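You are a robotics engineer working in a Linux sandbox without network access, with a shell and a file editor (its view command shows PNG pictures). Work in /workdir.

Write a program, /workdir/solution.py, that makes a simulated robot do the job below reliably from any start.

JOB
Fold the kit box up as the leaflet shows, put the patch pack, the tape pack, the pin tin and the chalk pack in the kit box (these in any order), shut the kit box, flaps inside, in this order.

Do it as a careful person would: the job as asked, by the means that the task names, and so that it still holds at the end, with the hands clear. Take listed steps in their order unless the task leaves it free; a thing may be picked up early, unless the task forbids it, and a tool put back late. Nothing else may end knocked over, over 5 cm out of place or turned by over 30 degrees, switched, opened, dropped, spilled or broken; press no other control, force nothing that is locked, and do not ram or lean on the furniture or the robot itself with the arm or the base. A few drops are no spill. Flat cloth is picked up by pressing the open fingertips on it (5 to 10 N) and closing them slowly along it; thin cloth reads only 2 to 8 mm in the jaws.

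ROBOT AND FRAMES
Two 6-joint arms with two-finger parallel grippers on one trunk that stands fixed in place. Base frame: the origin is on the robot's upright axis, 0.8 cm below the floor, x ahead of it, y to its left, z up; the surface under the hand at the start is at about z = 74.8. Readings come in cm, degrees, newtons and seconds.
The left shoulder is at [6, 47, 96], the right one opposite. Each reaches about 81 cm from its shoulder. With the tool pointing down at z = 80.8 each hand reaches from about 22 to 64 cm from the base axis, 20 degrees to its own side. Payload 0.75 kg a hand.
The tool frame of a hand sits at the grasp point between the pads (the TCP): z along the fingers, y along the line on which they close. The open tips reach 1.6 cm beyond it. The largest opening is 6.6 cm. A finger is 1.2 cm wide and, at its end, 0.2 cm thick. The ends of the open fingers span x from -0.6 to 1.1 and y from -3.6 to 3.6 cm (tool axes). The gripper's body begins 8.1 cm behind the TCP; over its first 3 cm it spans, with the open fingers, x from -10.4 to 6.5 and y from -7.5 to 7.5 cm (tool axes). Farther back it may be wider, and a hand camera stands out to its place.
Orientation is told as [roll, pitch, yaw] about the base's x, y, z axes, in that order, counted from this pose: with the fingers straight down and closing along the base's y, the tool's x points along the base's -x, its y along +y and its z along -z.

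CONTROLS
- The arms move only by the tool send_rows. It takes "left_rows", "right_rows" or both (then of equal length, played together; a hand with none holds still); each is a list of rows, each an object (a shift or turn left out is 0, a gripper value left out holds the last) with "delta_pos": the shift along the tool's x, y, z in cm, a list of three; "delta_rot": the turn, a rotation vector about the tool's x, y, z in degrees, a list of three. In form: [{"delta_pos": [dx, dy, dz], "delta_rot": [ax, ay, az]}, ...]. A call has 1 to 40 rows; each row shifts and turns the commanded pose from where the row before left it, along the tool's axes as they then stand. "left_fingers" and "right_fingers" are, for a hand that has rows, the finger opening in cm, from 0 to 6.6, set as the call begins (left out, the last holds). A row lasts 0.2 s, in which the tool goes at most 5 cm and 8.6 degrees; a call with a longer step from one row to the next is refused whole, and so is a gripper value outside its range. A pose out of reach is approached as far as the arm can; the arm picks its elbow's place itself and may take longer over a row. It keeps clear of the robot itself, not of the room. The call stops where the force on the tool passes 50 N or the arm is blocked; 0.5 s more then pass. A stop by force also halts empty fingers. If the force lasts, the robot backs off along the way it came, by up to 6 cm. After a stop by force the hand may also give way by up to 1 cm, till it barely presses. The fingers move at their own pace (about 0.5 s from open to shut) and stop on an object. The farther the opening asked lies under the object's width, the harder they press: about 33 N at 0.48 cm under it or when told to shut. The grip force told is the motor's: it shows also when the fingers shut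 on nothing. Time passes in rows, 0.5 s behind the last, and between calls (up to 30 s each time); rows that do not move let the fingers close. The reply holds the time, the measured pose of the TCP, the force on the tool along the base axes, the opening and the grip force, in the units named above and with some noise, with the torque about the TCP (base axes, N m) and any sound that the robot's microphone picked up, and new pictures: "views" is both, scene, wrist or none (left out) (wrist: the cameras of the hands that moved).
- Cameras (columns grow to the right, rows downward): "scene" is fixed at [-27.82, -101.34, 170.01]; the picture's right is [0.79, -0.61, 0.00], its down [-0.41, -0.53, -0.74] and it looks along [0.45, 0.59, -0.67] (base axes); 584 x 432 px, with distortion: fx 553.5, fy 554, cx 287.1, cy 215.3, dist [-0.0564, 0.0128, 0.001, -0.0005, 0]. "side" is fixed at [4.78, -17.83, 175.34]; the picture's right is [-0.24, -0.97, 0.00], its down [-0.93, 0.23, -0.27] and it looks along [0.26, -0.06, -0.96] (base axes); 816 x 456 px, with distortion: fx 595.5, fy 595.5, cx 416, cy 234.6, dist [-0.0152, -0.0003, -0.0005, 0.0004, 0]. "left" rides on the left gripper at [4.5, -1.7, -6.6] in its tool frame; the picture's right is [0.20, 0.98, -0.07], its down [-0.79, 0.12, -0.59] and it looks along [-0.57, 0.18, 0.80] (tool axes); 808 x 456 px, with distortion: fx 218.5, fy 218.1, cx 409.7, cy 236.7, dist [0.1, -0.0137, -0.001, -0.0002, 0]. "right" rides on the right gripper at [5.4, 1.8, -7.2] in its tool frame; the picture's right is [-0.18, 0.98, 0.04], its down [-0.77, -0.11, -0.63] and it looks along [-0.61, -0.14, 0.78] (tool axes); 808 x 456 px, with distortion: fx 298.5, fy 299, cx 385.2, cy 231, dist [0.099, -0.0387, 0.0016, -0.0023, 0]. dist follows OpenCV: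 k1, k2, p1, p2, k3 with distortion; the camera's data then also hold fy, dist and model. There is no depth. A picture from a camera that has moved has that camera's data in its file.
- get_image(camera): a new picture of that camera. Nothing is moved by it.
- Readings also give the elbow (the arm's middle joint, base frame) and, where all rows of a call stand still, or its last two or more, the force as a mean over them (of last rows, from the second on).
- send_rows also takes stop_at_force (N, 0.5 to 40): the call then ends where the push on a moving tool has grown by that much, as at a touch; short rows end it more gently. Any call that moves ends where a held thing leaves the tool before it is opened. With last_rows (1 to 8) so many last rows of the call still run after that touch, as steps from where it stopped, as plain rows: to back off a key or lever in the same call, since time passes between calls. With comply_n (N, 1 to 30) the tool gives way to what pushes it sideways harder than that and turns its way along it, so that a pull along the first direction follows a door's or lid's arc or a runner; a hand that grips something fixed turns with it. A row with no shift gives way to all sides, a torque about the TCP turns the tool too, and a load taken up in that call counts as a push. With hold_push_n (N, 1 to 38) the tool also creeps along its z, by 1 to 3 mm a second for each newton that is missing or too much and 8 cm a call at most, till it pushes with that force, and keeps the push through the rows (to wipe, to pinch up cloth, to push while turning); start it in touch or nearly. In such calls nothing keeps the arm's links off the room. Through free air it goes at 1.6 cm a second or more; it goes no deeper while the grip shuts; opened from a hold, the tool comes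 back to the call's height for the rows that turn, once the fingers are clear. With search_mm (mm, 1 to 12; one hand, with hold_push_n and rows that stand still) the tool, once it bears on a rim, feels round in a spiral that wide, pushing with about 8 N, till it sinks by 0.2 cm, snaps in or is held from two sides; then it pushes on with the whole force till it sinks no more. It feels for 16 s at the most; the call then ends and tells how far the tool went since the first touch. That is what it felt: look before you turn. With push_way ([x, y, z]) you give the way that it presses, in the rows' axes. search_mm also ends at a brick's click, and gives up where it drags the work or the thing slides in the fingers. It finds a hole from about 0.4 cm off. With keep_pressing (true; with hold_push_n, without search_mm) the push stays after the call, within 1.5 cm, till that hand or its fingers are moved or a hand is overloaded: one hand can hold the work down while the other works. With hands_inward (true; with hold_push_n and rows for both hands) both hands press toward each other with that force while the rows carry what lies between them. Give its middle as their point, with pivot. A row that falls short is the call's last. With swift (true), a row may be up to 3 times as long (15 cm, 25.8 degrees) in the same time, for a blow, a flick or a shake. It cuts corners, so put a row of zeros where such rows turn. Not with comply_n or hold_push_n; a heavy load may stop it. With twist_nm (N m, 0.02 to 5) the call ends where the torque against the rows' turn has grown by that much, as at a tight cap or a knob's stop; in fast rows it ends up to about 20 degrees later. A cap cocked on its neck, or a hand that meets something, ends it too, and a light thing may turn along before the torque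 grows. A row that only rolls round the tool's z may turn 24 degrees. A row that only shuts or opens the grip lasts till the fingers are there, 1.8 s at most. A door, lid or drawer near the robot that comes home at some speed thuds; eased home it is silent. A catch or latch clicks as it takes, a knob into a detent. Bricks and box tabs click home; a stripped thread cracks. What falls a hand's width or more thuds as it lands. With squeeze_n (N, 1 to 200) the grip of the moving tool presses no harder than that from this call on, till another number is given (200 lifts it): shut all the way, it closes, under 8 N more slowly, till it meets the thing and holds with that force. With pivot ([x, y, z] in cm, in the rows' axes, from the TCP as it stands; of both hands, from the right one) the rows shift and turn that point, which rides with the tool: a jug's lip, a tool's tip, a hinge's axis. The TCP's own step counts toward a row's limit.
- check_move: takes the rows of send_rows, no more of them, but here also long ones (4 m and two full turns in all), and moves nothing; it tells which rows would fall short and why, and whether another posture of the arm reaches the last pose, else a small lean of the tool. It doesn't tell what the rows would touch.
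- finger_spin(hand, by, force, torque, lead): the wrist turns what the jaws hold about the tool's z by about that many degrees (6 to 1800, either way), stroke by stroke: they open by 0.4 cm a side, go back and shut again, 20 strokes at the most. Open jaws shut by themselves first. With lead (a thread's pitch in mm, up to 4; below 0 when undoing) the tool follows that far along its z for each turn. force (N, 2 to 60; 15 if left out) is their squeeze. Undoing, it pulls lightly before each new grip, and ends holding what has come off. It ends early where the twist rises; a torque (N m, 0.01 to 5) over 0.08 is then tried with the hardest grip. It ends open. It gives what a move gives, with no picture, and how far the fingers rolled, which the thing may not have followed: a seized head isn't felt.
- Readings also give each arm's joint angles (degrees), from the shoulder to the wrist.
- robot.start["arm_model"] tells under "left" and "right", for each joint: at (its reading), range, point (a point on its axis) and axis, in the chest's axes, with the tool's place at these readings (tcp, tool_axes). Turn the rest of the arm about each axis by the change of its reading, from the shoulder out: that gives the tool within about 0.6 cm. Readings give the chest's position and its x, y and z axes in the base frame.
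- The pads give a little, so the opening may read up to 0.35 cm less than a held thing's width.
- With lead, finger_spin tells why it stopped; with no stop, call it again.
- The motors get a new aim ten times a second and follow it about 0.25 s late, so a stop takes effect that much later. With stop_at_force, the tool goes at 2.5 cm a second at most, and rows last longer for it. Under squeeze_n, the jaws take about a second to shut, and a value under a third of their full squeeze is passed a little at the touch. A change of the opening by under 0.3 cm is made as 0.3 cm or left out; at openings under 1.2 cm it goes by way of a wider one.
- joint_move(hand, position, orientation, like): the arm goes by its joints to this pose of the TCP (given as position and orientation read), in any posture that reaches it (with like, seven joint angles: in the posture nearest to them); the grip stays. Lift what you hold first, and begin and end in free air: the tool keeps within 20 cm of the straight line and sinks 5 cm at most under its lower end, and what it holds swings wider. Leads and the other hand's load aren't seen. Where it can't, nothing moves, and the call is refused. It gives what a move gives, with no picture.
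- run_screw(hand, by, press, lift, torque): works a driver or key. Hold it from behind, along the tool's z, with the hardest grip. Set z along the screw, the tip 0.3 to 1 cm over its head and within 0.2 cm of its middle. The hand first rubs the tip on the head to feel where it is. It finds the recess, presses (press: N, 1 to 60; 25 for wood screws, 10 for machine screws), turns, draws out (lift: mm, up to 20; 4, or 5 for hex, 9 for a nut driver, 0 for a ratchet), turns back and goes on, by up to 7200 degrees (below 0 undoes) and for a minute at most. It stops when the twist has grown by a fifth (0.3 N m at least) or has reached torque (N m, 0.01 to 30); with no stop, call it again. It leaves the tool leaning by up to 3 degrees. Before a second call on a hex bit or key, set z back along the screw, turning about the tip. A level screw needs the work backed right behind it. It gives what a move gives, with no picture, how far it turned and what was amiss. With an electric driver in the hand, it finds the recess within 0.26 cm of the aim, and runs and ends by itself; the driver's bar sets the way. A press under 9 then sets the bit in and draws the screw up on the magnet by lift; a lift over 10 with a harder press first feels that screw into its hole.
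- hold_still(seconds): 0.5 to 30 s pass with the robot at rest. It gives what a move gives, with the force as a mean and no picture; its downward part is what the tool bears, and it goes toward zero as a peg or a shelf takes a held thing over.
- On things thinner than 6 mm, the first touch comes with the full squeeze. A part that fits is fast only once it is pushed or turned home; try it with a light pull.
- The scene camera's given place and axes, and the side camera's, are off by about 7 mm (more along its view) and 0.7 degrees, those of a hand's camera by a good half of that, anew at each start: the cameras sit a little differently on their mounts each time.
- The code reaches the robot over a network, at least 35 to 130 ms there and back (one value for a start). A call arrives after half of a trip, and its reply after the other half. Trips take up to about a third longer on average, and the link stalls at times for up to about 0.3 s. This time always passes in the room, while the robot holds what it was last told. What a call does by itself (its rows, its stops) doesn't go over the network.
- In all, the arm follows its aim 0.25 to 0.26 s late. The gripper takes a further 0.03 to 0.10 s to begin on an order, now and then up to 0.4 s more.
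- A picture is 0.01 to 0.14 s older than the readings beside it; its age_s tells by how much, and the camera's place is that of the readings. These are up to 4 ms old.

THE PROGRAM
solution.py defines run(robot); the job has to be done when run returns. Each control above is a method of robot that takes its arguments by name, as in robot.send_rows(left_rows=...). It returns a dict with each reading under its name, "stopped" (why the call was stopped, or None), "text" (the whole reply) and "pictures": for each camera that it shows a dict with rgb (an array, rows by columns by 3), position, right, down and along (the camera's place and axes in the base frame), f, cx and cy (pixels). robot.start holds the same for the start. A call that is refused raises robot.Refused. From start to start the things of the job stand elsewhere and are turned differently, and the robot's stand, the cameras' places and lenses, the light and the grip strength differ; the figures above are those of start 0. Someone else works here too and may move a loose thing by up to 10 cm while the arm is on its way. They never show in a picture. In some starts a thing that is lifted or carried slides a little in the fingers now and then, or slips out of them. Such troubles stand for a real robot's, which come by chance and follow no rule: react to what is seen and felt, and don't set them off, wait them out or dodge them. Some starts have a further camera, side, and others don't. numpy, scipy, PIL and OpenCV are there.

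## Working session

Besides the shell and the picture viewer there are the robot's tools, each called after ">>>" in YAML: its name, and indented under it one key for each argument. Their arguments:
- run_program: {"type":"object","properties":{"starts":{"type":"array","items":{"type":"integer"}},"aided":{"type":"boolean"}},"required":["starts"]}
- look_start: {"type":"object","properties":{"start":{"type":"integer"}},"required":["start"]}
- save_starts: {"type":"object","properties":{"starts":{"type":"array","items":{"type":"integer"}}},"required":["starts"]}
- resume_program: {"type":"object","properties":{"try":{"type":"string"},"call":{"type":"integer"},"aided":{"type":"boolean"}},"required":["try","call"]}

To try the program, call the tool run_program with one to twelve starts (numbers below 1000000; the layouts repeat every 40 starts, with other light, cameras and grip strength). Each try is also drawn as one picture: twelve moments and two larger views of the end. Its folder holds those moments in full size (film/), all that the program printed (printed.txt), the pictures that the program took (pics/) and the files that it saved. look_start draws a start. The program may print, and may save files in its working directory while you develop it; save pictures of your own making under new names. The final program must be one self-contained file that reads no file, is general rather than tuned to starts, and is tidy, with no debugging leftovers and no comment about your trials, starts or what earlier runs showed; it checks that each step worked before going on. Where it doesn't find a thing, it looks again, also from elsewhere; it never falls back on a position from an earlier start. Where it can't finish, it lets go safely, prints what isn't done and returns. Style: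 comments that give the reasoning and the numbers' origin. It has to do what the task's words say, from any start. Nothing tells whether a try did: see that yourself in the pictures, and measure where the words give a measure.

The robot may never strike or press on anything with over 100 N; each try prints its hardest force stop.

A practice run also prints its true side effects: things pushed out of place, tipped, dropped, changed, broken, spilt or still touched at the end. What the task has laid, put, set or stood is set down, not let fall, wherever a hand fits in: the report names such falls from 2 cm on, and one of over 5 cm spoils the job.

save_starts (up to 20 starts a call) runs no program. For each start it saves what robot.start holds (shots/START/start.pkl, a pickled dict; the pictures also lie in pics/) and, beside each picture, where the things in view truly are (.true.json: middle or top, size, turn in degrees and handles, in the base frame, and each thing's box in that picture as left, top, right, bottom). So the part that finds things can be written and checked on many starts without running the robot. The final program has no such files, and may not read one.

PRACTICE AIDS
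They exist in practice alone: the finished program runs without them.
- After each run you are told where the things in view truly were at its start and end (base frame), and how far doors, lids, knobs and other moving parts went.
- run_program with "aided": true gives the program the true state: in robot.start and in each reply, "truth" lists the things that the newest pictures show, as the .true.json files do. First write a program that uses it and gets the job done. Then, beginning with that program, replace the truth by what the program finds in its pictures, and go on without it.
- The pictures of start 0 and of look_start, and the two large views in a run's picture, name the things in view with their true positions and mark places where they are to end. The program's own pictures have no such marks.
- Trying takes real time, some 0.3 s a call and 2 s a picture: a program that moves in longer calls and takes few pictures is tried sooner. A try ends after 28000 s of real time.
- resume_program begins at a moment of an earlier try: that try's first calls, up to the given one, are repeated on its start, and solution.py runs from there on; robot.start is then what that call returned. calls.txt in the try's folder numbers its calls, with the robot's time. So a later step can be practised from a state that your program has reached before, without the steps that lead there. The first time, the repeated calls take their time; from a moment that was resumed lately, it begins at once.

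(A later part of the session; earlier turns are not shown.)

```bash
cd /workdir; cat src/p6.py
```

```text
# ---------------------------------------------------------------- the folding steps
# All poses in this part are in the box frame.

# One hand's share in a step: the poses that it goes through, and what they were made from.
Part = namedtuple("Part", "hand choice poses opening")


def bent(out, degrees):
    """The direction of a panel that lay towards `out` and is bent up by so many degrees."""
    return out * cos(degrees) + UP * sin(degrees)


def slanted(tilt, roll):
    """Tool axes with the fingers tilted towards +Y; at roll 0 they close along X."""
    return turn(EX, tilt) @ turn(UP, roll) @ frame(-UP, EX)


def on_panel(angles, name, point):
    """Where a point, given on the flat blank, is when that panel is folded."""
    origin, axes = panel_poses(angles)[name]
    return origin + axes @ point


def holding_down(hand, y, tilts):
    """The ways for a shut hand to pin the flat card; a tilted fingertip stands on its corner."""
    axes = [slanted(tilt, roll) for tilt, roll in product(tilts, (0, 90, 180, 270))]
    return [Part(hand, None, [(EY * y + UP * (CARD + 0.5 * abs(a[2, 0])), a)], 0) for a in axes]


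class Step:
    """A step of the leaflet.

    `peak` holds the angles to which it bends its creases, `result` those that they
    spring back to, `least` those that the next steps can do with, and `scans` all
    that a look afterwards has to reckon with.
    """
    name, peak, result, least, scans = "", {}, {}, {}, []
    rounds = 1           # how often it has to be done when all goes well
    slant = 0            # how far off plumb the look afterwards has to be
    drift = 0            # how far along Y the step before drags the box, which then has to stay there
    may_unfold = False   # whether card may spring up between the jaws as they let go
    stays = None         # the hand that keeps hold till the next step takes over

    def roles(self, angles):
        """For each hand that is needed, the parts that it could play."""
        raise NotImplementedError

    def shortfall(self, scene):
        return max(least - scene.box.angles[name] for name, least in self.least.items())


class Crease(Step):
    """One finger pins the card inside the crease while the other draws the panel's edge over it.

    The jaws span little more than the panel, so this takes several rounds: the
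    steeper the panel stands, the farther inside the first finger can be set.
    """
    rounds = 3

    def __init__(self, panel, middle, peak, least):
        self.name, self.panel = f"folding up the {panel}", panel
        self.peak, self.result, self.least = {panel: peak}, {panel: 0.6 * peak}, {panel: least}
        self.scans = [{panel: range(0, 112, 3)}]
        _, self.out, at, self.width, _ = PANELS[panel]
        self.crease = self.out * at + EY * middle

    def pose(self, flip, inset, tilt, opening):
        across = bent(self.out, tilt)
        pinned = self.crease - self.out * inset + UP * 0.25
        return pinned + across * opening / 2, frame(-bent(self.out, tilt + 90), flip * across)

    def roles(self, angles):
        first = 6.2 - self.width
        stages = (first, 0, OPEN), (first, 30, OPEN), (first, 50, OPEN), (3.2, 0, OPEN), (3.2, 45, 2.5)
        return [[Part(hand, flip, [self.pose(flip, *stage) for stage in stages], OPEN)
                 for hand, flip in product(HANDS, (1, -1))]]

    def run(self, job, part):
        start = job.box.angles[self.panel]
        if start < 17:
            self.lever(job, part.hand, part.choice)
        else:
            self.draw_over(job, part.hand, part.choice, start)

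    def lever(self, job, hand, flip):
        """Nothing gets under a flat panel: squeeze against its edge and tip the hand.

        A new crease yields at about 6 N on the edge, which poor pads (friction 0.3) only give if
        the outer fingertip catches below the edge. So the hand is skewed till one corner of that
        tip is both lowest and foremost, and dips it into the table before it tips the other way.
        The inner finger bears the squeeze only if the arm pushes hard and leans inwards.
        """
        drive, inset = job.drive, 6.2 - self.width

        def pose(tilt, opening):
            point, axes = self.pose(flip, inset, tilt, opening)
            return point, axes @ turn(EY + flip * UP, 4)

        job.press(hand, pose(-0.8, OPEN), OPEN, 30)
        drive.arms[hand].force -= job.box.pose()[1] @ self.out * 7
        drive.move(hand, fingers=0, squeeze_n=6, still=8)
        span = drive.opening(hand)
        for tilt, push in ((-2.4, 30), (-3.5, 30), (-3.5, 39), (-3.5, 39)):   # the inner finger lifts: hold the jaws
            drive.keep_push(hand, push)
            job.move(hand, pose(tilt, span), fingers=span)
        for tilt in (-2.4, -1.7, -0.7, *range(1, 18, 2), *range(21, 46, 3)):
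            drive.keep_push(hand, 37)
            squeeze = np.interp(tilt, (-2.4, 1, 7, 15, 40), (6, 11, 15, 15, 7))   # once tipped, the push squeezes too
            job.move(hand, pose(tilt, drive.opening(hand)), fingers=0, squeeze_n=float(squeeze))
            if drive.opening(hand) < self.width - 0.6:
                drive.rise(hand, 3)
                raise Setback("the panel's edge slipped off the finger")
        drive.wait(5)
        for opening in (drive.opening(hand) + 0.4, OPEN):   # opening drives the lower finger into the table
            drive.arms[hand].force *= 0.5
            job.move(hand, pose(45, opening), fingers=opening, still=2)
        job.move(hand, *[pose(tilt, OPEN) for tilt in range(40, -1, -5)])

    def strokes(self, start, inset):
        """Tilts and openings at which the panel's edge stays on one spot of the outer pad."""
        on_pad, strokes = self.width * sin(start) - 0.1, [(0, inset + self.width * cos(start))]
        for angle in np.linspace(start, self.peak[self.panel], 9)[1:]:
            edge = self.out * inset + bent(self.out, angle) * self.width
            rolling = np.degrees(np.arctan2(edge[2], edge @ self.out) - np.arcsin(min(on_pad / norm(edge), 1)))
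            if rolling > 48 and angle < 103:   # the hand can tip no farther, and the edge would jam
                break
            tilt = min(max(rolling, angle - 85, strokes[-1][0]), strokes[-1][0] + 12, 45)
            strokes.append((tilt, max(edge @ bent(self.out, tilt), inset * sin(angle) / sin(angle - tilt))))
        return strokes

    def draw_over(self, job, hand, flip, start):
        inset = min(6.1 - self.width * cos(start), 4.3)
        strokes = self.strokes(start, inset)
        job.press(hand, self.pose(flip, inset, 0, OPEN), OPEN, 26)
        for tilt, opening in strokes:   # the jaws only push when asked for less than is between them
            job.drive.keep_push(hand, 26)
            job.move(hand, self.pose(flip, inset, tilt, opening - 0.2), fingers=opening - 0.4, squeeze_n=9, degrees=3)
        job.drive.wait(8)
        for tilt, opening in strokes[:1:-1]:   # ease it back, or it would fling the blank about
            job.drive.keep_push(hand, 12)
            job.move(hand, self.pose(flip, inset, tilt, opening), fingers=opening)


class Ear(Step):
    """The outer finger sweeps an ear round its upright crease while the other hand pins the blank.

    It pushes low down and with its flat inner face: pushed at the top, the side wall
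    would lean in and jam the ear on the floor.
    """
    OPENING = 4.5

    def __init__(self, side, end):
        self.panel, self.wall = f"{side} {end} ear", f"{side} side"
        self.name = f"turning in the {self.panel}"
        self.peak, self.result = {self.panel: 160}, {self.wall: 83, self.panel: 93}
        self.least = {self.wall: 72, self.panel: 86}
        self.scans = [{self.wall: range(35, 96, 3), self.panel: range(0, 112, 3)}]
        self.x, self.y = (1 if side == "far" else -1), (1 if end == "front" else -1)

    def pose(self, axes, angle):
        """The fingertip 4.2 cm out along the ear, half a finger behind it and 7 mm over the floor."""
        angles = {**dict.fromkeys(PANELS, 0), self.wall: 80, self.panel: angle}
        foot = on_panel(angles, self.panel, (9.2 * self.x, 12 * self.y, -0.5))
        return foot * (1, 1, 0) + UP - EX * self.x * self.OPENING / 2, axes

    def righting(self, axes, leaning_at):
        """Come down outside the side wall's top edge, well clear of the ear, and push the wall upright."""
        outside = 9.7 + WALL * cos(leaning_at)
        return [(np.array([self.x * (x - self.OPENING / 2), 1 + 3 * self.y, z]), axes)
                for x, z in ((outside, 7.5), (outside, 3.5 * sin(leaning_at)), (8.7, 3.5))]

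    def roles(self, angles):
        if self.y > 0:
            holds, hand, tilts = holding_down("right", -7, (15, 30, 40)), "left", (-4, -15)
        else:
            holds, hand, tilts = holding_down("left", 7, (-15, -30, -40)), "right", (12, 28)
        pushes = []
        for axes in (slanted(tilt, roll) for tilt, roll in product(tilts, (0, 180))):
            sweep = [self.pose(axes, angle) for angle in (-30, 45, 100, 160)]
            pushes.append(Part(hand, axes, sweep + self.righting(axes, 65), self.OPENING))
        return [holds, pushes]

    def stand_wall_up(self, job, push, leaning_at):
        path = self.righting(push.choice, leaning_at)
        job.move(push.hand, *path, step=1.2)
        job.drive.wait(8)
        job.move(push.hand, *path[::-1])

    def run(self, job, hold, push):
        def arc(start, end):
            return [self.pose(push.choice, angle) for angle in np.linspace(start, end, 14)]

        job.press(hold.hand, hold.poses[0], 0, 24)
        sweep, back = arc(min(job.box.angles[self.panel], 85) - 30, self.peak[self.panel]), arc(150, 70)
        job.approach(push.hand, sweep[0], self.OPENING)
        if job.box.angles[self.wall] < 74:
            self.stand_wall_up(job, push, job.box.angles[self.wall] - 5)
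        job.move(push.hand, shifted(sweep[0], UP * 6.5), *sweep, step=1)
        job.drive.wait(9)
        job.move(push.hand, *back, shifted(back[-1], UP * 6.5))
        self.stand_wall_up(job, push, 65)   # the ear has pushed it out that far


class LiftFront(Step):
    """Lift the front wall by the standing inner wall, so that a finger will fit under it."""
    name = "lifting the front wall"
    peak, result, least = {"front": 62}, {"front": 33}, {"front": 20}
    scans = [{"front": range(0, 61, 4), "inner": range(40, 91, 5)}]

    @staticmethod
    def pose(flip, front):
        upright = 78 + 0.4 * front   # the soft inner crease gives, so the hand need not turn fully
        root = EY * 8.16 + UP * CARD / 2 + bent(EY, front) * 5.98
        return root + bent(EY, upright) * 1.5, frame(-bent(EY, upright), flip * EY)

    def roles(self, angles):
        return [holding_down("right", -3.5, (28, 38)),
                [Part("left", flip, [self.pose(flip, a) for a in (0, 62)], 3) for flip in (1, -1)]]

    def run(self, job, hold, lift):
        job.press("right", hold.poses[0], 0, 22)
        arc = [self.pose(lift.choice, a) for a in np.linspace(job.box.angles["front"], self.peak["front"], 12)]
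        job.approach("left", arc[0], 4.5)
        job.pinch("left", arc[0], 12)
        job.move("left", *arc)
        job.drive.wait(8)
        job.move("left", *[self.pose(lift.choice, a) for a in (55, 48, 41, 34)])
        job.drive.move("left", fingers=4.5, still=2)


class RollFront(Step):
    """Roll the front wall over the ears, and press it down till its tabs click into the floor.

    The left hand's jaws are a fork: the outer finger stands the wall up and backs it,
    the inner one draws the inner wall over and down. The right hand pins the blank
    meanwhile, and then presses on the fold that the fork holds together.
    """
    name, may_unfold = "locking the front wall", True
    result = peak = dict.fromkeys(
        ("front", "rim", "inner", "far side", "near side", "far front ear", "near front ear"), 90)
    scans = [{"front": range(20, 91, 5), "rim": (0, 20, 40, 60, 85), "inner": (65, 80, 95)},
             {"far side": range(70, 91, 4)}, {"near side": range(70, 91, 4)}]
    UNLOCKED = {"front": 51, "rim": 30, "inner": 75, "far side": 83, "near side": 83}   # as it springs back
    # Height of the outer fingertip, tilt and opening. The jaws narrow while they are still
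    # high, so that the inner fingertip lands on the inner wall's face and not on its edge.
    OVER = ((5.2, 48, 4.2), (3.8, 45, 4.6), (3.6, 30, 4.2), (3.4, 22, 4.0), (3.2, 15, 3.7),
            (3.0, 5, 3.4), (2.5, 0, 2.8), (1.7, 0, 2.4), (1.7, 0, 1.6), (1.7, 0, 0.8))

    @staticmethod
    def fork(flip, y, z, tilt, opening):
        return np.array([3, y, z]) - bent(EY, -tilt) * opening / 2, frame(-bent(EY, 90 - tilt), flip * EY)

    def roles(self, angles):
        stages = (16, 1, 40, OPEN), (8.1, 5.2, 48, OPEN), (8.5, 2.5, 0, 2.8)
        on_fold = [(np.array([-7, 7.75, 5.85]), turn(EY, -lean) @ slanted(tilt, roll))
                   for (tilt, lean), roll in product(((15, 28), (30, 15), (28, 28)), (0, 180))]
        return [[hold._replace(poses=hold.poses + [pose, shifted(pose, (-1.5, 0, -4))])   # the command for 40 N
                 for pose, hold in product(on_fold, holding_down("right", -3.5, [33]))],
                [Part("left", flip, [self.fork(flip, *stage) for stage in stages], 4) for flip in (1, -1)]]

    def shortfall(self, scene):
        return max(80 - scene.box.angles["front"], 3 * (not scene.box.locked))

    def run(self, job, hold, roll):
        box, drive = job.box, job.drive
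        again = int(box.angles["rim"] + box.angles["inner"] > 85)   # the outer finger would ride up on a bent rim
        if box.angles["front"] < 80:
            drive.clicks = 0
        job.press("right", hold.poses[0], 0, 22)
        self.stand_up(job, roll.choice, self.OVER[again][0] - 0.2)
        try:
            self.roll_over(job, roll.choice, self.OVER[again:])
            box.angles.update(self.result)
            drive.rise("right", 9)
            self.press_home(job, hold.poses[1], roll.choice)
        finally:
            if not drive.clicks:
                box.angles.update(self.UNLOCKED)

    def stand_up(self, job, flip, height):
        front = np.clip(job.box.angles["front"], 30, 60)
        round_the_rim = [(front, 9.2, 25), (front - 8, 8.4, 30), (front - 23, 6.5, 35)]
        rising = np.linspace((front - 20, 4.2, 35), (92, height, 48), 6)
        path = [self.fork(flip, 8.31 + radius * cos(angle), CARD / 2 + radius * sin(angle), tilt, OPEN)
                for angle, radius, tilt in [*round_the_rim, *rising]]
        job.approach("left", path[0], OPEN, height=3)
        job.move("left", *path, step=0.7)
        job.drive.settle("left", most=2)
        job.drive.move("left")
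        job.drive.wait(5)

    def roll_over(self, job, flip, stages):
        drive = job.drive
        for z, tilt, opening in stages:
            job.move("left", self.fork(flip, 8.3, z, tilt, opening), fingers=opening, squeeze_n=200,
                     step=0.4, degrees=3, still=2)
            for _ in range(3 if opening < 3 else 9):   # it creeps over the ears' top edges
                if drive.held_up("left") > 0.65:
                    drive.wait(5)
            if drive.opening("left") > opening + 0.9 or drive.held_up("left") > 2.2:
                raise Setback("the inner wall is stuck")

    def press_home(self, job, on_fold, flip):
        """Only the fold's inner 5 mm give leverage; a new look and the fork's place both tell where they are.

        If the fork holds lightly, the tabs click at 20 to 33 N and are home by 36 N. The robot stops at 50 N.
        """
        drive, box, across = job.drive, job.box, 0

        def tip(hand):
            return box.to_box(drive.at(hand)[0])

        for _ in range(3):
            drive.move("left", squeeze_n=8)
            refit([job.approach("right", on_fold, 0)], box)
            aim = shifted(on_fold, EY * (across + (tip("left")[1] - 0.12 - on_fold[0][1]) / 2))
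            drive.press("right", box.to_world(aim), 15)
            for push in (22, 28, 33, 36, 39, 41, 41):
                drive.keep_push("right", push)
                drive.move("right", still=2)
                drive.wait(2)
                slid_off = tip("right")[2] < WALL - 0.6
                if slid_off or drive.clicks and push > 35:
                    break
            across += 0.25 if slid_off and tip("right")[1] < aim[0][1] else -0.25
            drive.move("left", fingers=1.6, still=2)
            drive.wait(5)
            box.locked = drive.clicks > 0 and push > 30
            drive.rise("right", 3)
            if box.locked:
                return
            self.roll_over(job, flip, self.OVER[-2:])
        raise Setback("the tabs did not click")


def on_lid(back, total, along, inside, x=0.0):
    """A point so far along the lid and off its inner face; total = back wall's angle + lid's."""
    crease = np.array([x, -8.16, CARD / 2]) + bent(-EY, back) * WALL
    return crease + bent(-EY, total) * along + bent(-EY, total + 90) * inside


def on_wing(side, flip, back, total, wing, slant, out=3.3):
    """Jaws on the front corner of a wing that is bent by `wing` degrees; at slant 0 they lie along the lid."""
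    along = bent(-EY, total)
    across = side * EX * cos(wing) + bent(-EY, total + 90) * sin(wing)
    axes = frame(-along * cos(slant) - across * sin(slant), flip * np.cross(along, across))
    return on_lid(back, total, 12.3, 0, side * 8.2) + across * out + axes[:, 2], axes


class RaiseLid(Step):
    """Stand the back wall and the lid up by a wing; they spring back far enough to pack the box."""
    name = "raising the back wall and the lid"
    peak, result = {"back": 90, "lid": 20}, {"back": 44, "lid": 3}
    scans = [{"back": range(0, 70, 6), "lid": np.arange(-12, 60, 1.5)}]

    @staticmethod
    def pose(choice, back, total, out=3.3):
        """The hand turns with the lid till it leans `most` degrees; then the wing turns between the pads."""
        side, flip, most = choice
        return on_wing(side, flip, back, total, 68, min(55, most - total), out)

    def roles(self, angles):
        return [holding_down("left", 1.5, (-30, -38)),
                [Part("right", choice, [self.pose(choice, *stage) for stage in np.linspace((0, 0), (92, 109), 3)], 3)
                 for choice in product((1, -1), (1, -1), (110, 98))]]

    def shortfall(self, scene):
        return 36 - scene.box.lid_angles()[1]

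    def run(self, job, hold, lift):
        job.press("left", hold.poses[0], 0, 16)
        start = job.box.lid_angles()
        job.approach("right", self.pose(lift.choice, *start), 4, height=6)
        job.pinch("right", self.pose(lift.choice, *start), 8)
        for back, total, seconds in ((10, 28, 0.5), (92, 109, 9), (47, 53, 0.5)):
            goal = back, total + 5 * min(job.rounds, 2)
            job.move("right", *[self.pose(lift.choice, *at) for at in np.linspace(start, goal, 8)], step=1)
            job.drive.wait(seconds)
            start = goal
        job.drive.move("right", fingers=3, still=2)
        job.move("right", self.pose(lift.choice, *start, out=8))


class WingsIn(Step):
    """Turn the springy wings in and lower the lid till the side walls hold them.

    The left hand leads the lid by the near wing. A lid that leans back would only push the box
    along, so the right hand holds the box till the lid is over it, and then presses the far wing in.
    """
    name, stays = "bringing the lid's wings inside", "left"   # smooth wings would slide out again
    peak, result = {"back": 85, "lid": 19}, {"back": 85, "lid": 66, "far wing": 86, "near wing": 86}
    scans = [{"back": range(24, 91, 6), "lid": np.arange(0, 92, 1.5)},
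             {"tuck": range(0, 112, 4)}, {"far wing": range(40, 92, 4)}, {"near wing": range(40, 92, 4)}]
    # The back wall's angle, the lid's, how far the box is dragged, and the left hand's slant.
    # The wings pass the back ears only if the back wall stands upright: the drag and a hand that
    # turns ahead of the lid both pull it up. The slant also keeps the inner finger off the tuck flap.
    OVER = 85, 104, 0, 12
    DOWN = (85, 104, 0, 22), (90, 117, 1.5, 26), (90, 130, 3, 30), (90, 143, 3, 19), (90, 155, 3, 7)

    @staticmethod
    def leading(flip, wing, back, total, drag, slant):
        return shifted(on_wing(-1, flip, back, total, wing, slant), EY * drag)

    @staticmethod
    def pressing(axes, x, back, total, drag, _):
        return on_lid(back, total, 10.3, 2.6, x) + EY * drag, axes

    def roles(self, angles):
        leads, presses = [], []
        for slant, flip in product((50, 65, 80), (1, -1)):
            start = angles["back"], angles["back"] + angles["lid"], 0, slant
            stages = (60, *start), (60, *self.OVER), (104, *self.DOWN[1]), (104, *self.DOWN[-1])
            leads.append(Part("left", (flip, slant), [self.leading(flip, *stage) for stage in stages], 3))
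        for tilt in (0, 12):   # leaning outwards, and turned so that its bracket is out of the lid's way
            axes = frame(turn(EX, tilt) @ bent(-EX, -60), turn(UP, 150) @ EX)
            poses = [(np.array(tip), axes) for tip in ((6.5, 7.6, WALL + CARD + 0.1), (12, 4, 9))]
            poses += [self.pressing(axes, 13, *self.OVER), self.pressing(axes, 11.5, *self.DOWN[-1])]
            presses.append(Part("right", axes, poses, 0))
        return [presses, leads]

    def shortfall(self, scene):
        return max((72, 125) - scene.box.lid_angles())

    def run(self, job, press, lead):
        box, drive, (flip, slant) = job.box, job.drive, lead.choice
        on_rim, *to_the_wing, _ = press.poses
        near, far = np.clip([box.angles["near wing"], box.angles["far wing"]], 52, 68)
        back, total = box.lid_angles()
        start = back, total, 0, np.interp(total, (47, self.OVER[1]), (slant, self.OVER[3]))
        swing = [self.leading(flip, near, *stage) for stage in np.linspace(start, self.OVER, 8)]

        def together(stages, wing, newtons):
            drive.arms["right"].force = box.pose()[1] @ -EX * newtons
            drive.move_both({"left": [box.to_world(self.leading(flip, wing, *stage)) for stage in stages],
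                             "right": [box.to_world(self.pressing(press.choice, 8.2, *stage)) for stage in stages]},
                            step=0.5, degrees=3)

        job.press("right", on_rim, 0, 14)
        job.approach("left", swing[0], 4, height=6)
        job.pinch("left", swing[0], 16)
        job.move("left", *swing, step=1)
        drive.rise("right", 1.5)
        job.move("right", *to_the_wing, self.pressing(press.choice, 8.6 + 3 * cos(far), *self.OVER))
        together(self.DOWN[:1], 85, 0)
        for squeeze in ((98, 4.5), (104, 6.5)):   # side walls that lean in let a wing pass only if it is past square
            together(self.DOWN[1:-1], *squeeze)
            if drive.held_up("left") < 1.5:
                break
        else:
            together(self.DOWN[1::-1], 85, 0)
            raise Setback("a wing stands on its side wall")
        together(self.DOWN[-1:], *squeeze)
        together(self.DOWN[-1:], 90, 0)
        drive.move("right", shifted(drive.aim("right"), box.pose()[1] @ EX * 3.3))
        box.place = drifted(box.place, Shut.drift)


class Shut(Step):
    """Lower the lid while the left hand steers the tuck flap past the front wall, and press it home."""
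    name, slant, drift = "shutting the lid", 55, 3
    result = peak = {"back": 89, "lid": 91}
    scans = WingsIn.scans[:1]

    @staticmethod
    def on_top(axes, total):
        return on_lid(90, total, 9, -0.2), axes

    @staticmethod
    def on_tuck(axes, total, tuck):
        """Half a finger's thickness makes 12 degrees at the middle of the flap."""
        return on_lid(90, total, 15.35 + 2.45 * cos(tuck - 12), 2.45 * sin(tuck - 12)), axes

    def roles(self, angles):
        tops = [slanted(tilt, roll) for tilt, roll in product((20, 35), (0, 70, 110, 180, 250, 290))]
        return [[Part("right", axes, [self.on_top(axes, total) for total in (130, 182)], 0) for axes in tops],
                [Part("left", axes, [self.on_tuck(axes, 157, 50), self.on_tuck(axes, 168, 108)], 3)
                 for axes in (slanted(-55, 180), slanted(-55, 0))]]

    def shortfall(self, scene):
        return 177 - scene.box.lid_angles()[1]

    def run(self, job, top, tuck):
        drive, start = job.drive, job.box.lid_angles()[1]
        if start < 125:
            raise Undone("the wings have slid out")
        job.approach("right", self.on_top(top.choice, start - 8), 0, height=4)
        job.move("right", self.on_top(top.choice, start - 8), self.on_top(top.choice, start + 2), step=0.5)
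        if "left" in job.pilot.at_work:
            loose = shifted(drive.aim("left"), job.box.pose()[1] @ EX * -0.6)   # the inner finger has no room to open
            drive.move("left", loose, fingers=1.5, still=2)
            drive.move("left", shifted(loose, -loose[1][:, 2] * 7), step=1)
        if start < 168:   # from 163 degrees on, the flap's edge is below the wall's top
            job.move("right", self.on_top(top.choice, 157), step=0.5)
            job.box.angles.update(back=90, lid=67)
            job.approach("left", self.on_tuck(tuck.choice, 157, 50), 3, height=4)
            job.move("left", *[self.on_tuck(tuck.choice, 157, angle) for angle in (50, 80, 108)], step=0.5)
            drive.move_both({"left": [job.box.to_world(self.on_tuck(tuck.choice, 168, 108))],
                             "right": [job.box.to_world(self.on_top(top.choice, 168))]}, step=0.4)
            if drive.held_up("right") > 0.5:
                raise Setback("the tuck flap stands on the front wall")
            job.move("left", shifted(self.on_tuck(tuck.choice, 168, 108), EY * 7 + UP * 6))
        job.move("right", *[self.on_top(top.choice, total) for total in (168, 174, 180, 184)], step=0.3)
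        drive.keep_push("right", 10)
        drive.move("right")
        drive.wait(12)
```

```bash
cd /workdir; cat src/p7.py src/p5.py
```

```text
# ---------------------------------------------------------------- where to do each step

PLACES = np.array(list(product(range(26, 52, 2), range(-36, 16, 2), np.arange(-52.5, 46, 7.5))))
MOVE_STRAIN, THING_STRAIN = 4, 1.5   # moving the box is as bad as a margin of 1 cm; a thing less so
BERTH = 2                            # kept between the things and the card or a finger at work


def strain(margin):
    """The cost of having so many cm to spare: none from 3 up, steep below 0."""
    return np.maximum(0, 3 - margin) ** 2 + 30 * np.maximum(0, -margin)


def part_spheres(part, count=None):
    spheres = hand_spheres(part.opening)[:count]
    return np.vstack([carried_by(pose, spheres) for pose in part.poses]), np.tile(spheres[:, 3], len(part.poses))


class Options:
    """The ways of doing something to the box, and how well they go at any places of it."""

    def __init__(self, room, roles, angles, peak):
        self.room, self.roles = room, roles
        before, after = card_cloud(angles), card_cloud({**angles, **peak})
        moved = norm(after - before) > 0.1
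        swept = np.vstack([before, after[moved]])
        self.card = swept[np.unique(np.round(swept / 2.5), axis=0, return_index=True)[1]]
        spine = [on_panel(angles, name, EY * y) for name, y in (("front", 11), ("lid", -24))]
        self.resting = np.array([(x, y, 0) for x, y in product((-5, 5), (-5, 5))] + [p for p in spine if p[2] < 1])
        fingers = [part_spheres(part)[0] for role in roles for part in role]
        self.footprint = np.array([point for point in np.vstack([swept] + fingers) if point[2] < 4.5]) * (1, 1, 0)
        still, anywhere = cKDTree(before[~moved]), cKDTree(swept)

        def own_strain(part):
            centres, radii = part_spheres(part, len(BODY))
            card = still if len(part.poses) > 1 else anywhere
            return strain((np.minimum(card.query(centres)[0] + 1.5, centres[:, 2] + 2) - radii).min())

        self.own = [[own_strain(part) + 0.01 * rank for rank, part in enumerate(role)] for role in roles]
        self.ways = list(product(*roles))
        self.handicaps = [strain(spheres_gap(*map(part_spheres, way)) + 1.5) if len(way) > 1 else 0
                          for way in self.ways]

    def shun(self, failed):
        self.handicaps = [handicap + MOVE_STRAIN * (way is failed) for way, handicap in zip(self.ways, self.handicaps)]

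    def part_strain(self, part, box):
        points, axes = map(np.array, zip(*part.poses))
        tips, (centres, radii) = carried_by(box, points), part_spheres(part)
        q, reach = inverse(part.hand, (tips, box[1][:, None] @ axes))
        rolls_over = (np.abs(np.diff(q[..., 5])) > np.pi).any(axis=1)   # through the wrist's end stop
        reach = reach.min(axis=1) - 20 * rolls_over
        clear = (self.room.gap(carried_by(box, centres)) - radii).min(axis=1)
        backed = np.where(points[:, 2] < 0.8, self.room.inside(tips), 9).min(axis=1)
        return strain(reach) + strain(clear + 1) + strain(backed)

    def strains(self, places):
        """One row for each way, one column for each place."""
        box = place_pose(places, self.room.table)
        card = (strain(self.room.gap(carried_by(box, self.card)).min(axis=1) + 2)
                + strain(self.room.inside(carried_by(box, self.resting)).min(axis=1)))
        parts = [[own + self.part_strain(part, box) for part, own in zip(role, owns)]
                 for role, owns in zip(self.roles, self.own)]
        return np.array([card + handicap + sum(way) for way, handicap in zip(product(*parts), self.handicaps)])

    def best(self, places):
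        """The way that does best at the worst of some places, and its strain."""
        strains = self.strains(np.atleast_2d(places)).max(axis=1)
        return self.ways[strains.argmin()], strains.min()

    def covers(self, places, thing):
        """For each place, whether the card or a finger would come too near the thing."""
        origins, axes = place_pose(places, thing.middle[2])
        distances = cKDTree(self.footprint).query(np.einsum("ni,nij->nj", thing.middle - origins, axes))[0]
        return distances < thing.radius + BERTH


def box_grips(angles):
    """To move the box, pinch a wall; while none stands, press both fingertips on the floor."""
    walls = [(out * at + bent(out, angles[name]) * 3.3, bent(out, angles[name]), out)
             for name, out, at in (("far side", EX, 8.65), ("near side", -EX, 8.65), ("front", EY, 7.82))
             if angles[name] > 68]
    if not walls:
        return [Part(hand, "press", [(EY * y + UP * CARD, slanted(tilt, roll))], OPEN)
                for hand, y, tilt, roll in product(HANDS, (0, -5), (0, 25, -25), (0, 180))]
    return [Part(hand, "pinch", [(point, frame(-up, flip * out) @ turn(EY, lean))], 3)
            for lean, (point, up, out), hand, flip in product((0, 25, -25), walls, HANDS, (1, -1))]


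def drifted(places, cm):
    return places + place_pose(places, 0)[1] @ EY * cm


class Planner:
    """Chooses the box's place for each step: both hands reach only a small part of the table."""

    def __init__(self, scene, steps):
        self.scene, self.options = scene, {}
        angles = scene.box.angles
        for step in steps:
            self.options[step] = Options(scene.room, step.roles(angles), angles, step.peak)
            angles = {**angles, **step.result}
        self.on_grid = {step: self.options[step].strains(drifted(PLACES, step.drift)).min(axis=0) for step in steps}

    def moving(self):
        return Options(self.scene.room, [box_grips(self.scene.box.angles)], self.scene.box.angles, {})

    def move_strains(self, goals):
        """Pressed on the table, the blank follows a turn of only about 1.5 degrees for each cm."""
        here, moving = self.scene.box.place, self.moving()
        strains = moving.strains(np.linspace(here, goals, 5).reshape(-1, 3)).reshape(-1, 5, len(goals))
        too_sharp = np.maximum(0, np.abs(goals - here)[:, 2] - 1.5 * norm((goals - here)[:, :2]) - 3)
        return strains.max(axis=1).min(axis=0) / 2 + (MOVE_STRAIN + too_sharp) * (moving.ways[0][0].choice == "press")

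    def places(self, steps):
        """The cheapest row of places for the steps that are left, found from the last one back."""
        here = self.scene.box.place
        places = np.vstack([here, PLACES])
        tables, ahead = [], 0
        for step in steps[::-1]:
            options, unmoved = self.options[step], here if step is steps[0] else drifted(here, step.drift)
            staying = np.append(options.best(unmoved)[1], self.on_grid[step]) + ahead
            in_the_way = sum(options.covers(places, thing) for thing in self.scene.things.values())
            going = staying + MOVE_STRAIN + THING_STRAIN * in_the_way + 0.05 * norm((places - here) * (1, 1, 0.3))
            if step.drift:
                going += np.inf
            elif step is steps[0]:
                likely = np.argsort(going)
                going[likely[:150]] += self.move_strains(places[likely[:150]])
                going[likely[150:]] = np.inf
            ahead = np.minimum(staying, going.min())
            tables.insert(0, (staying, going))
        chosen = [0]
        for staying, going in tables:
            chosen.append(going.argmin() if going.min() < staying[chosen[-1]] else chosen[-1])
        return places[chosen[1:]]

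    def needed_ground(self, steps, places):
        """Points of the table that the box or a finger will pass over."""
        points = []
        for step, start, goal in zip(steps, [self.scene.box.place, *places], places):
            lane = np.linspace(goal, start, 2 + int(norm(goal - start) / 6))
            points.append(carried_by(place_pose(lane, self.scene.box.table), self.options[step].footprint[::2]))
        return np.vstack([part.reshape(-1, 3) for part in points])


class Scene:
    """All that is known of the table and of what lies on it."""

    def __init__(self):
        self.box = Box(table=74.5)   # the task's figure; calibration finds the true height
        self.things = {}             # those on the table, in the base frame
        self.packed = {}             # those in the box, in its frame
        self.room = None

    def find(self, views, name=None, within=np.inf):
        """Note where some views show one thing, or all; returns whether any was seen."""
        expected = dict.fromkeys(SIZES, carried_by(self.box.pose(), EY * 30)[0])
        expected.update({n: carried_by(self.box.pose(), thing.middle)[0] for n, thing in self.packed.items()})
        expected.update({n: thing.middle for n, thing in self.things.items()})
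        in_box = name is not None and np.abs(self.box.to_box(expected[name])).max() < 8
        found = find_things(views, expected, self.box.table + CARD * in_box, within)
        found = {n: thing for n, thing in found.items() if name in (n, None)}
        self.things.update(found)
        return bool(found)

    def map(self, views):
        self.find(views)
        self.room = Room(views, self.box, self.things.values())

    def card_and_things(self, without=None):
        in_box = np.vstack([card_cloud(self.box.angles)] + [thing.cloud() for thing in self.packed.values()])
        on_table = [thing.cloud() for name, thing in self.things.items() if name != without]
        return cKDTree(np.vstack(on_table + [carried_by(self.box.pose(), in_box)]))

    def gap(self, centres, radii):
        gaps = [platform_gap(centres), centres[:, 2] - self.box.table]
        if self.room:
            gaps += [self.room.gap(centres), self.card_and_things().query(centres)[0]]
        return (np.min(gaps, axis=0) - radii).min()


# ---------------------------------------------------------------- moving about

def bearing_from(hand, point):
    away = point - SHOULDER[hand]
    return np.degrees(np.arctan2(away[1], away[0]))


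def leaning(bearing, tilt, heading):
    """Tool axes with the fingers tilted towards `bearing` and the camera facing `heading`."""
    return turn([sin(bearing), -cos(bearing), 0], tilt) @ turn(UP, heading) @ POINTING_DOWN


def spheres_gap(a, b):
    """Room between two arms. The robot keeps its thick parts 1.5 cm farther apart than its thin ones."""
    return (cdist(a[0], b[0]) - 1.35 * (a[1][:, None] + b[1])).min() + 1


class Pilot:
    """Takes the hands through free air and points their cameras."""

    # Drawn in above the robot's platform, out of the other hand's way and sight.
    REST = {"left": (np.array([27.0, 38, 104]), POINTING_DOWN),
            "right": (np.array([27.0, -42, 104]), POINTING_DOWN)}

    def __init__(self, drive, scene):
        self.drive, self.scene = drive, scene
        self.at_work = set()   # hands that must not be sent out of the way

    def gap(self, hand, track, opening, berth=2.5):
        """The least room that the arm has along a joint track; the other arm gets an extra berth."""
        second = self.drive.arms[other(hand)]
        spheres = [np.concatenate(part) for part in zip(*(
            arm_spheres(hand, q + self.drive.arms[hand].offset, opening) for q in track))]
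        beside = arm_spheres(second.hand, second.q + second.offset, self.drive.opening(second.hand))
        return min(self.scene.gap(*spheres), spheres_gap(spheres, beside) - berth * (second.hand not in self.at_work))

    def route(self, hand, pose, opening):
        """The lowest clear joint track to a pose, and its gap.

        Leaning the upper arm back lifts the track. The wrist rolls on the way, or else at the outset.
        """
        start, goal = self.drive.arms[hand].q, self.drive.arms[hand].solve(pose)
        wanted = min(2.5, self.gap(hand, [start, goal], opening) - 0.2)
        routes = []
        lifts = (7, 0), (9, 5), (15, 0), (20, 12), (28, 0), (38, 22), (50, 15)
        for (lean, draw), roll in [((0, 0), start[5]), *product(lifts, (start[5], goal[5]))]:
            lift = np.radians([0, -lean, draw, 0, 0, 0])
            lifted = [np.clip(q + lift, np.radians(JOINT_LOW - 2), np.radians(JOINT_HIGH + 2)) for q in (start, goal)]
            lifted[0][5] = roll
            corners = [start] + lifted * (lean > 0) + [goal]
            track = [a + (b - a) * t for a, b in zip(corners, corners[1:])
                     for t in np.linspace(0, 1, 2 + int(np.degrees(norm((b - a) * [2, 2, 2, 1, 1, 1])) / 8))[1:]]
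            routes.append((self.gap(hand, track, opening), track))
            if routes[-1][0] >= wanted:
                break
        return max(routes, key=lambda route: route[0])

    def travel(self, hand, pose, fingers=None):
        widest = max(self.drive.opening(hand), fingers or 0)
        gap, track = self.route(hand, pose, widest)
        if gap < min(1, self.gap(hand, track, widest, berth=-99)) and pose is not self.REST[hand]:
            self.make_room(hand)
            _, track = self.route(hand, pose, widest)
        at_start, on_the_way = (self.gap(hand, qs, widest, berth=0) for qs in ([self.drive.arms[hand].q], track))
        if on_the_way < min(0, at_start) - 0.6:
            raise OutOfReach(f"the {hand} hand has no free way to {pose[0].round().tolist()}")
        self.drive.play({hand: track + track[-1:]}, **({} if fingers is None else {hand + "_fingers": fingers}))

    def park(self, hand):
        if norm(self.drive.aim(hand)[0] - self.REST[hand][0]) > 4:
            self.travel(hand, self.REST[hand])

    def make_room(self, hand):
        """Send the other hand to its rest unless it is at work; this one may have to leave first."""
        if other(hand) not in self.at_work:
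            try:
                self.park(other(hand))
            except Setback:
                self.park(hand)
                self.park(other(hand))

    def view_from(self, hand, pose, fingers=OPEN):
        self.travel(hand, pose, float(fingers))
        self.drive.resend(hand)
        self.drive.move(hand, views="wrist")
        return View(self.drive, hand)

    def views_from(self, hand, poses):
        """One view more or less does not matter, so those that cannot be had are left out."""
        views = []
        for pose in poses:
            try:
                views.append(self.view_from(hand, pose))
            except Setback as setback:
                print(f"  a view is left out: {setback}")
        return views

    def viewpoints(self, hand, target, seen_at):
        """Free poses that have a target at one of the given points of the tool frame."""
        bearing, found = bearing_from(hand, target), []
        for point, tilt, swing, heading in product(seen_at, (0, 18, 35, 50), (0, 50, -50), range(-180, 180, 30)):
            axes = leaning(bearing + swing, tilt, heading)
            pose = target - axes @ point, axes
            q, room = inverse(hand, pose)
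            looks_down = (axes @ self.drive.arms[hand].mount[1])[2, 2] < -cos(75)
            if (tilt or not swing) and looks_down and room > 1 and self.gap(hand, [q], OPEN, berth=-99) > 3:
                found.append(pose)
        return found


def most_varied(hand, poses, count):
    """So many of the poses that differ most in their joint angles, sorted by wrist roll."""
    joints = np.reshape([inverse(hand, pose)[0] for pose in poses], (-1, 6)) * [2, 2, 2, 1.5, 2, 1]
    chosen = [0][:len(poses)]
    while len(chosen) < min(count, len(poses)):
        chosen.append(norm(joints[:, None] - joints[chosen]).min(axis=1).argmax())
    return [poses[i] for i in sorted(chosen, key=lambda i: joints[i, 5])]
```

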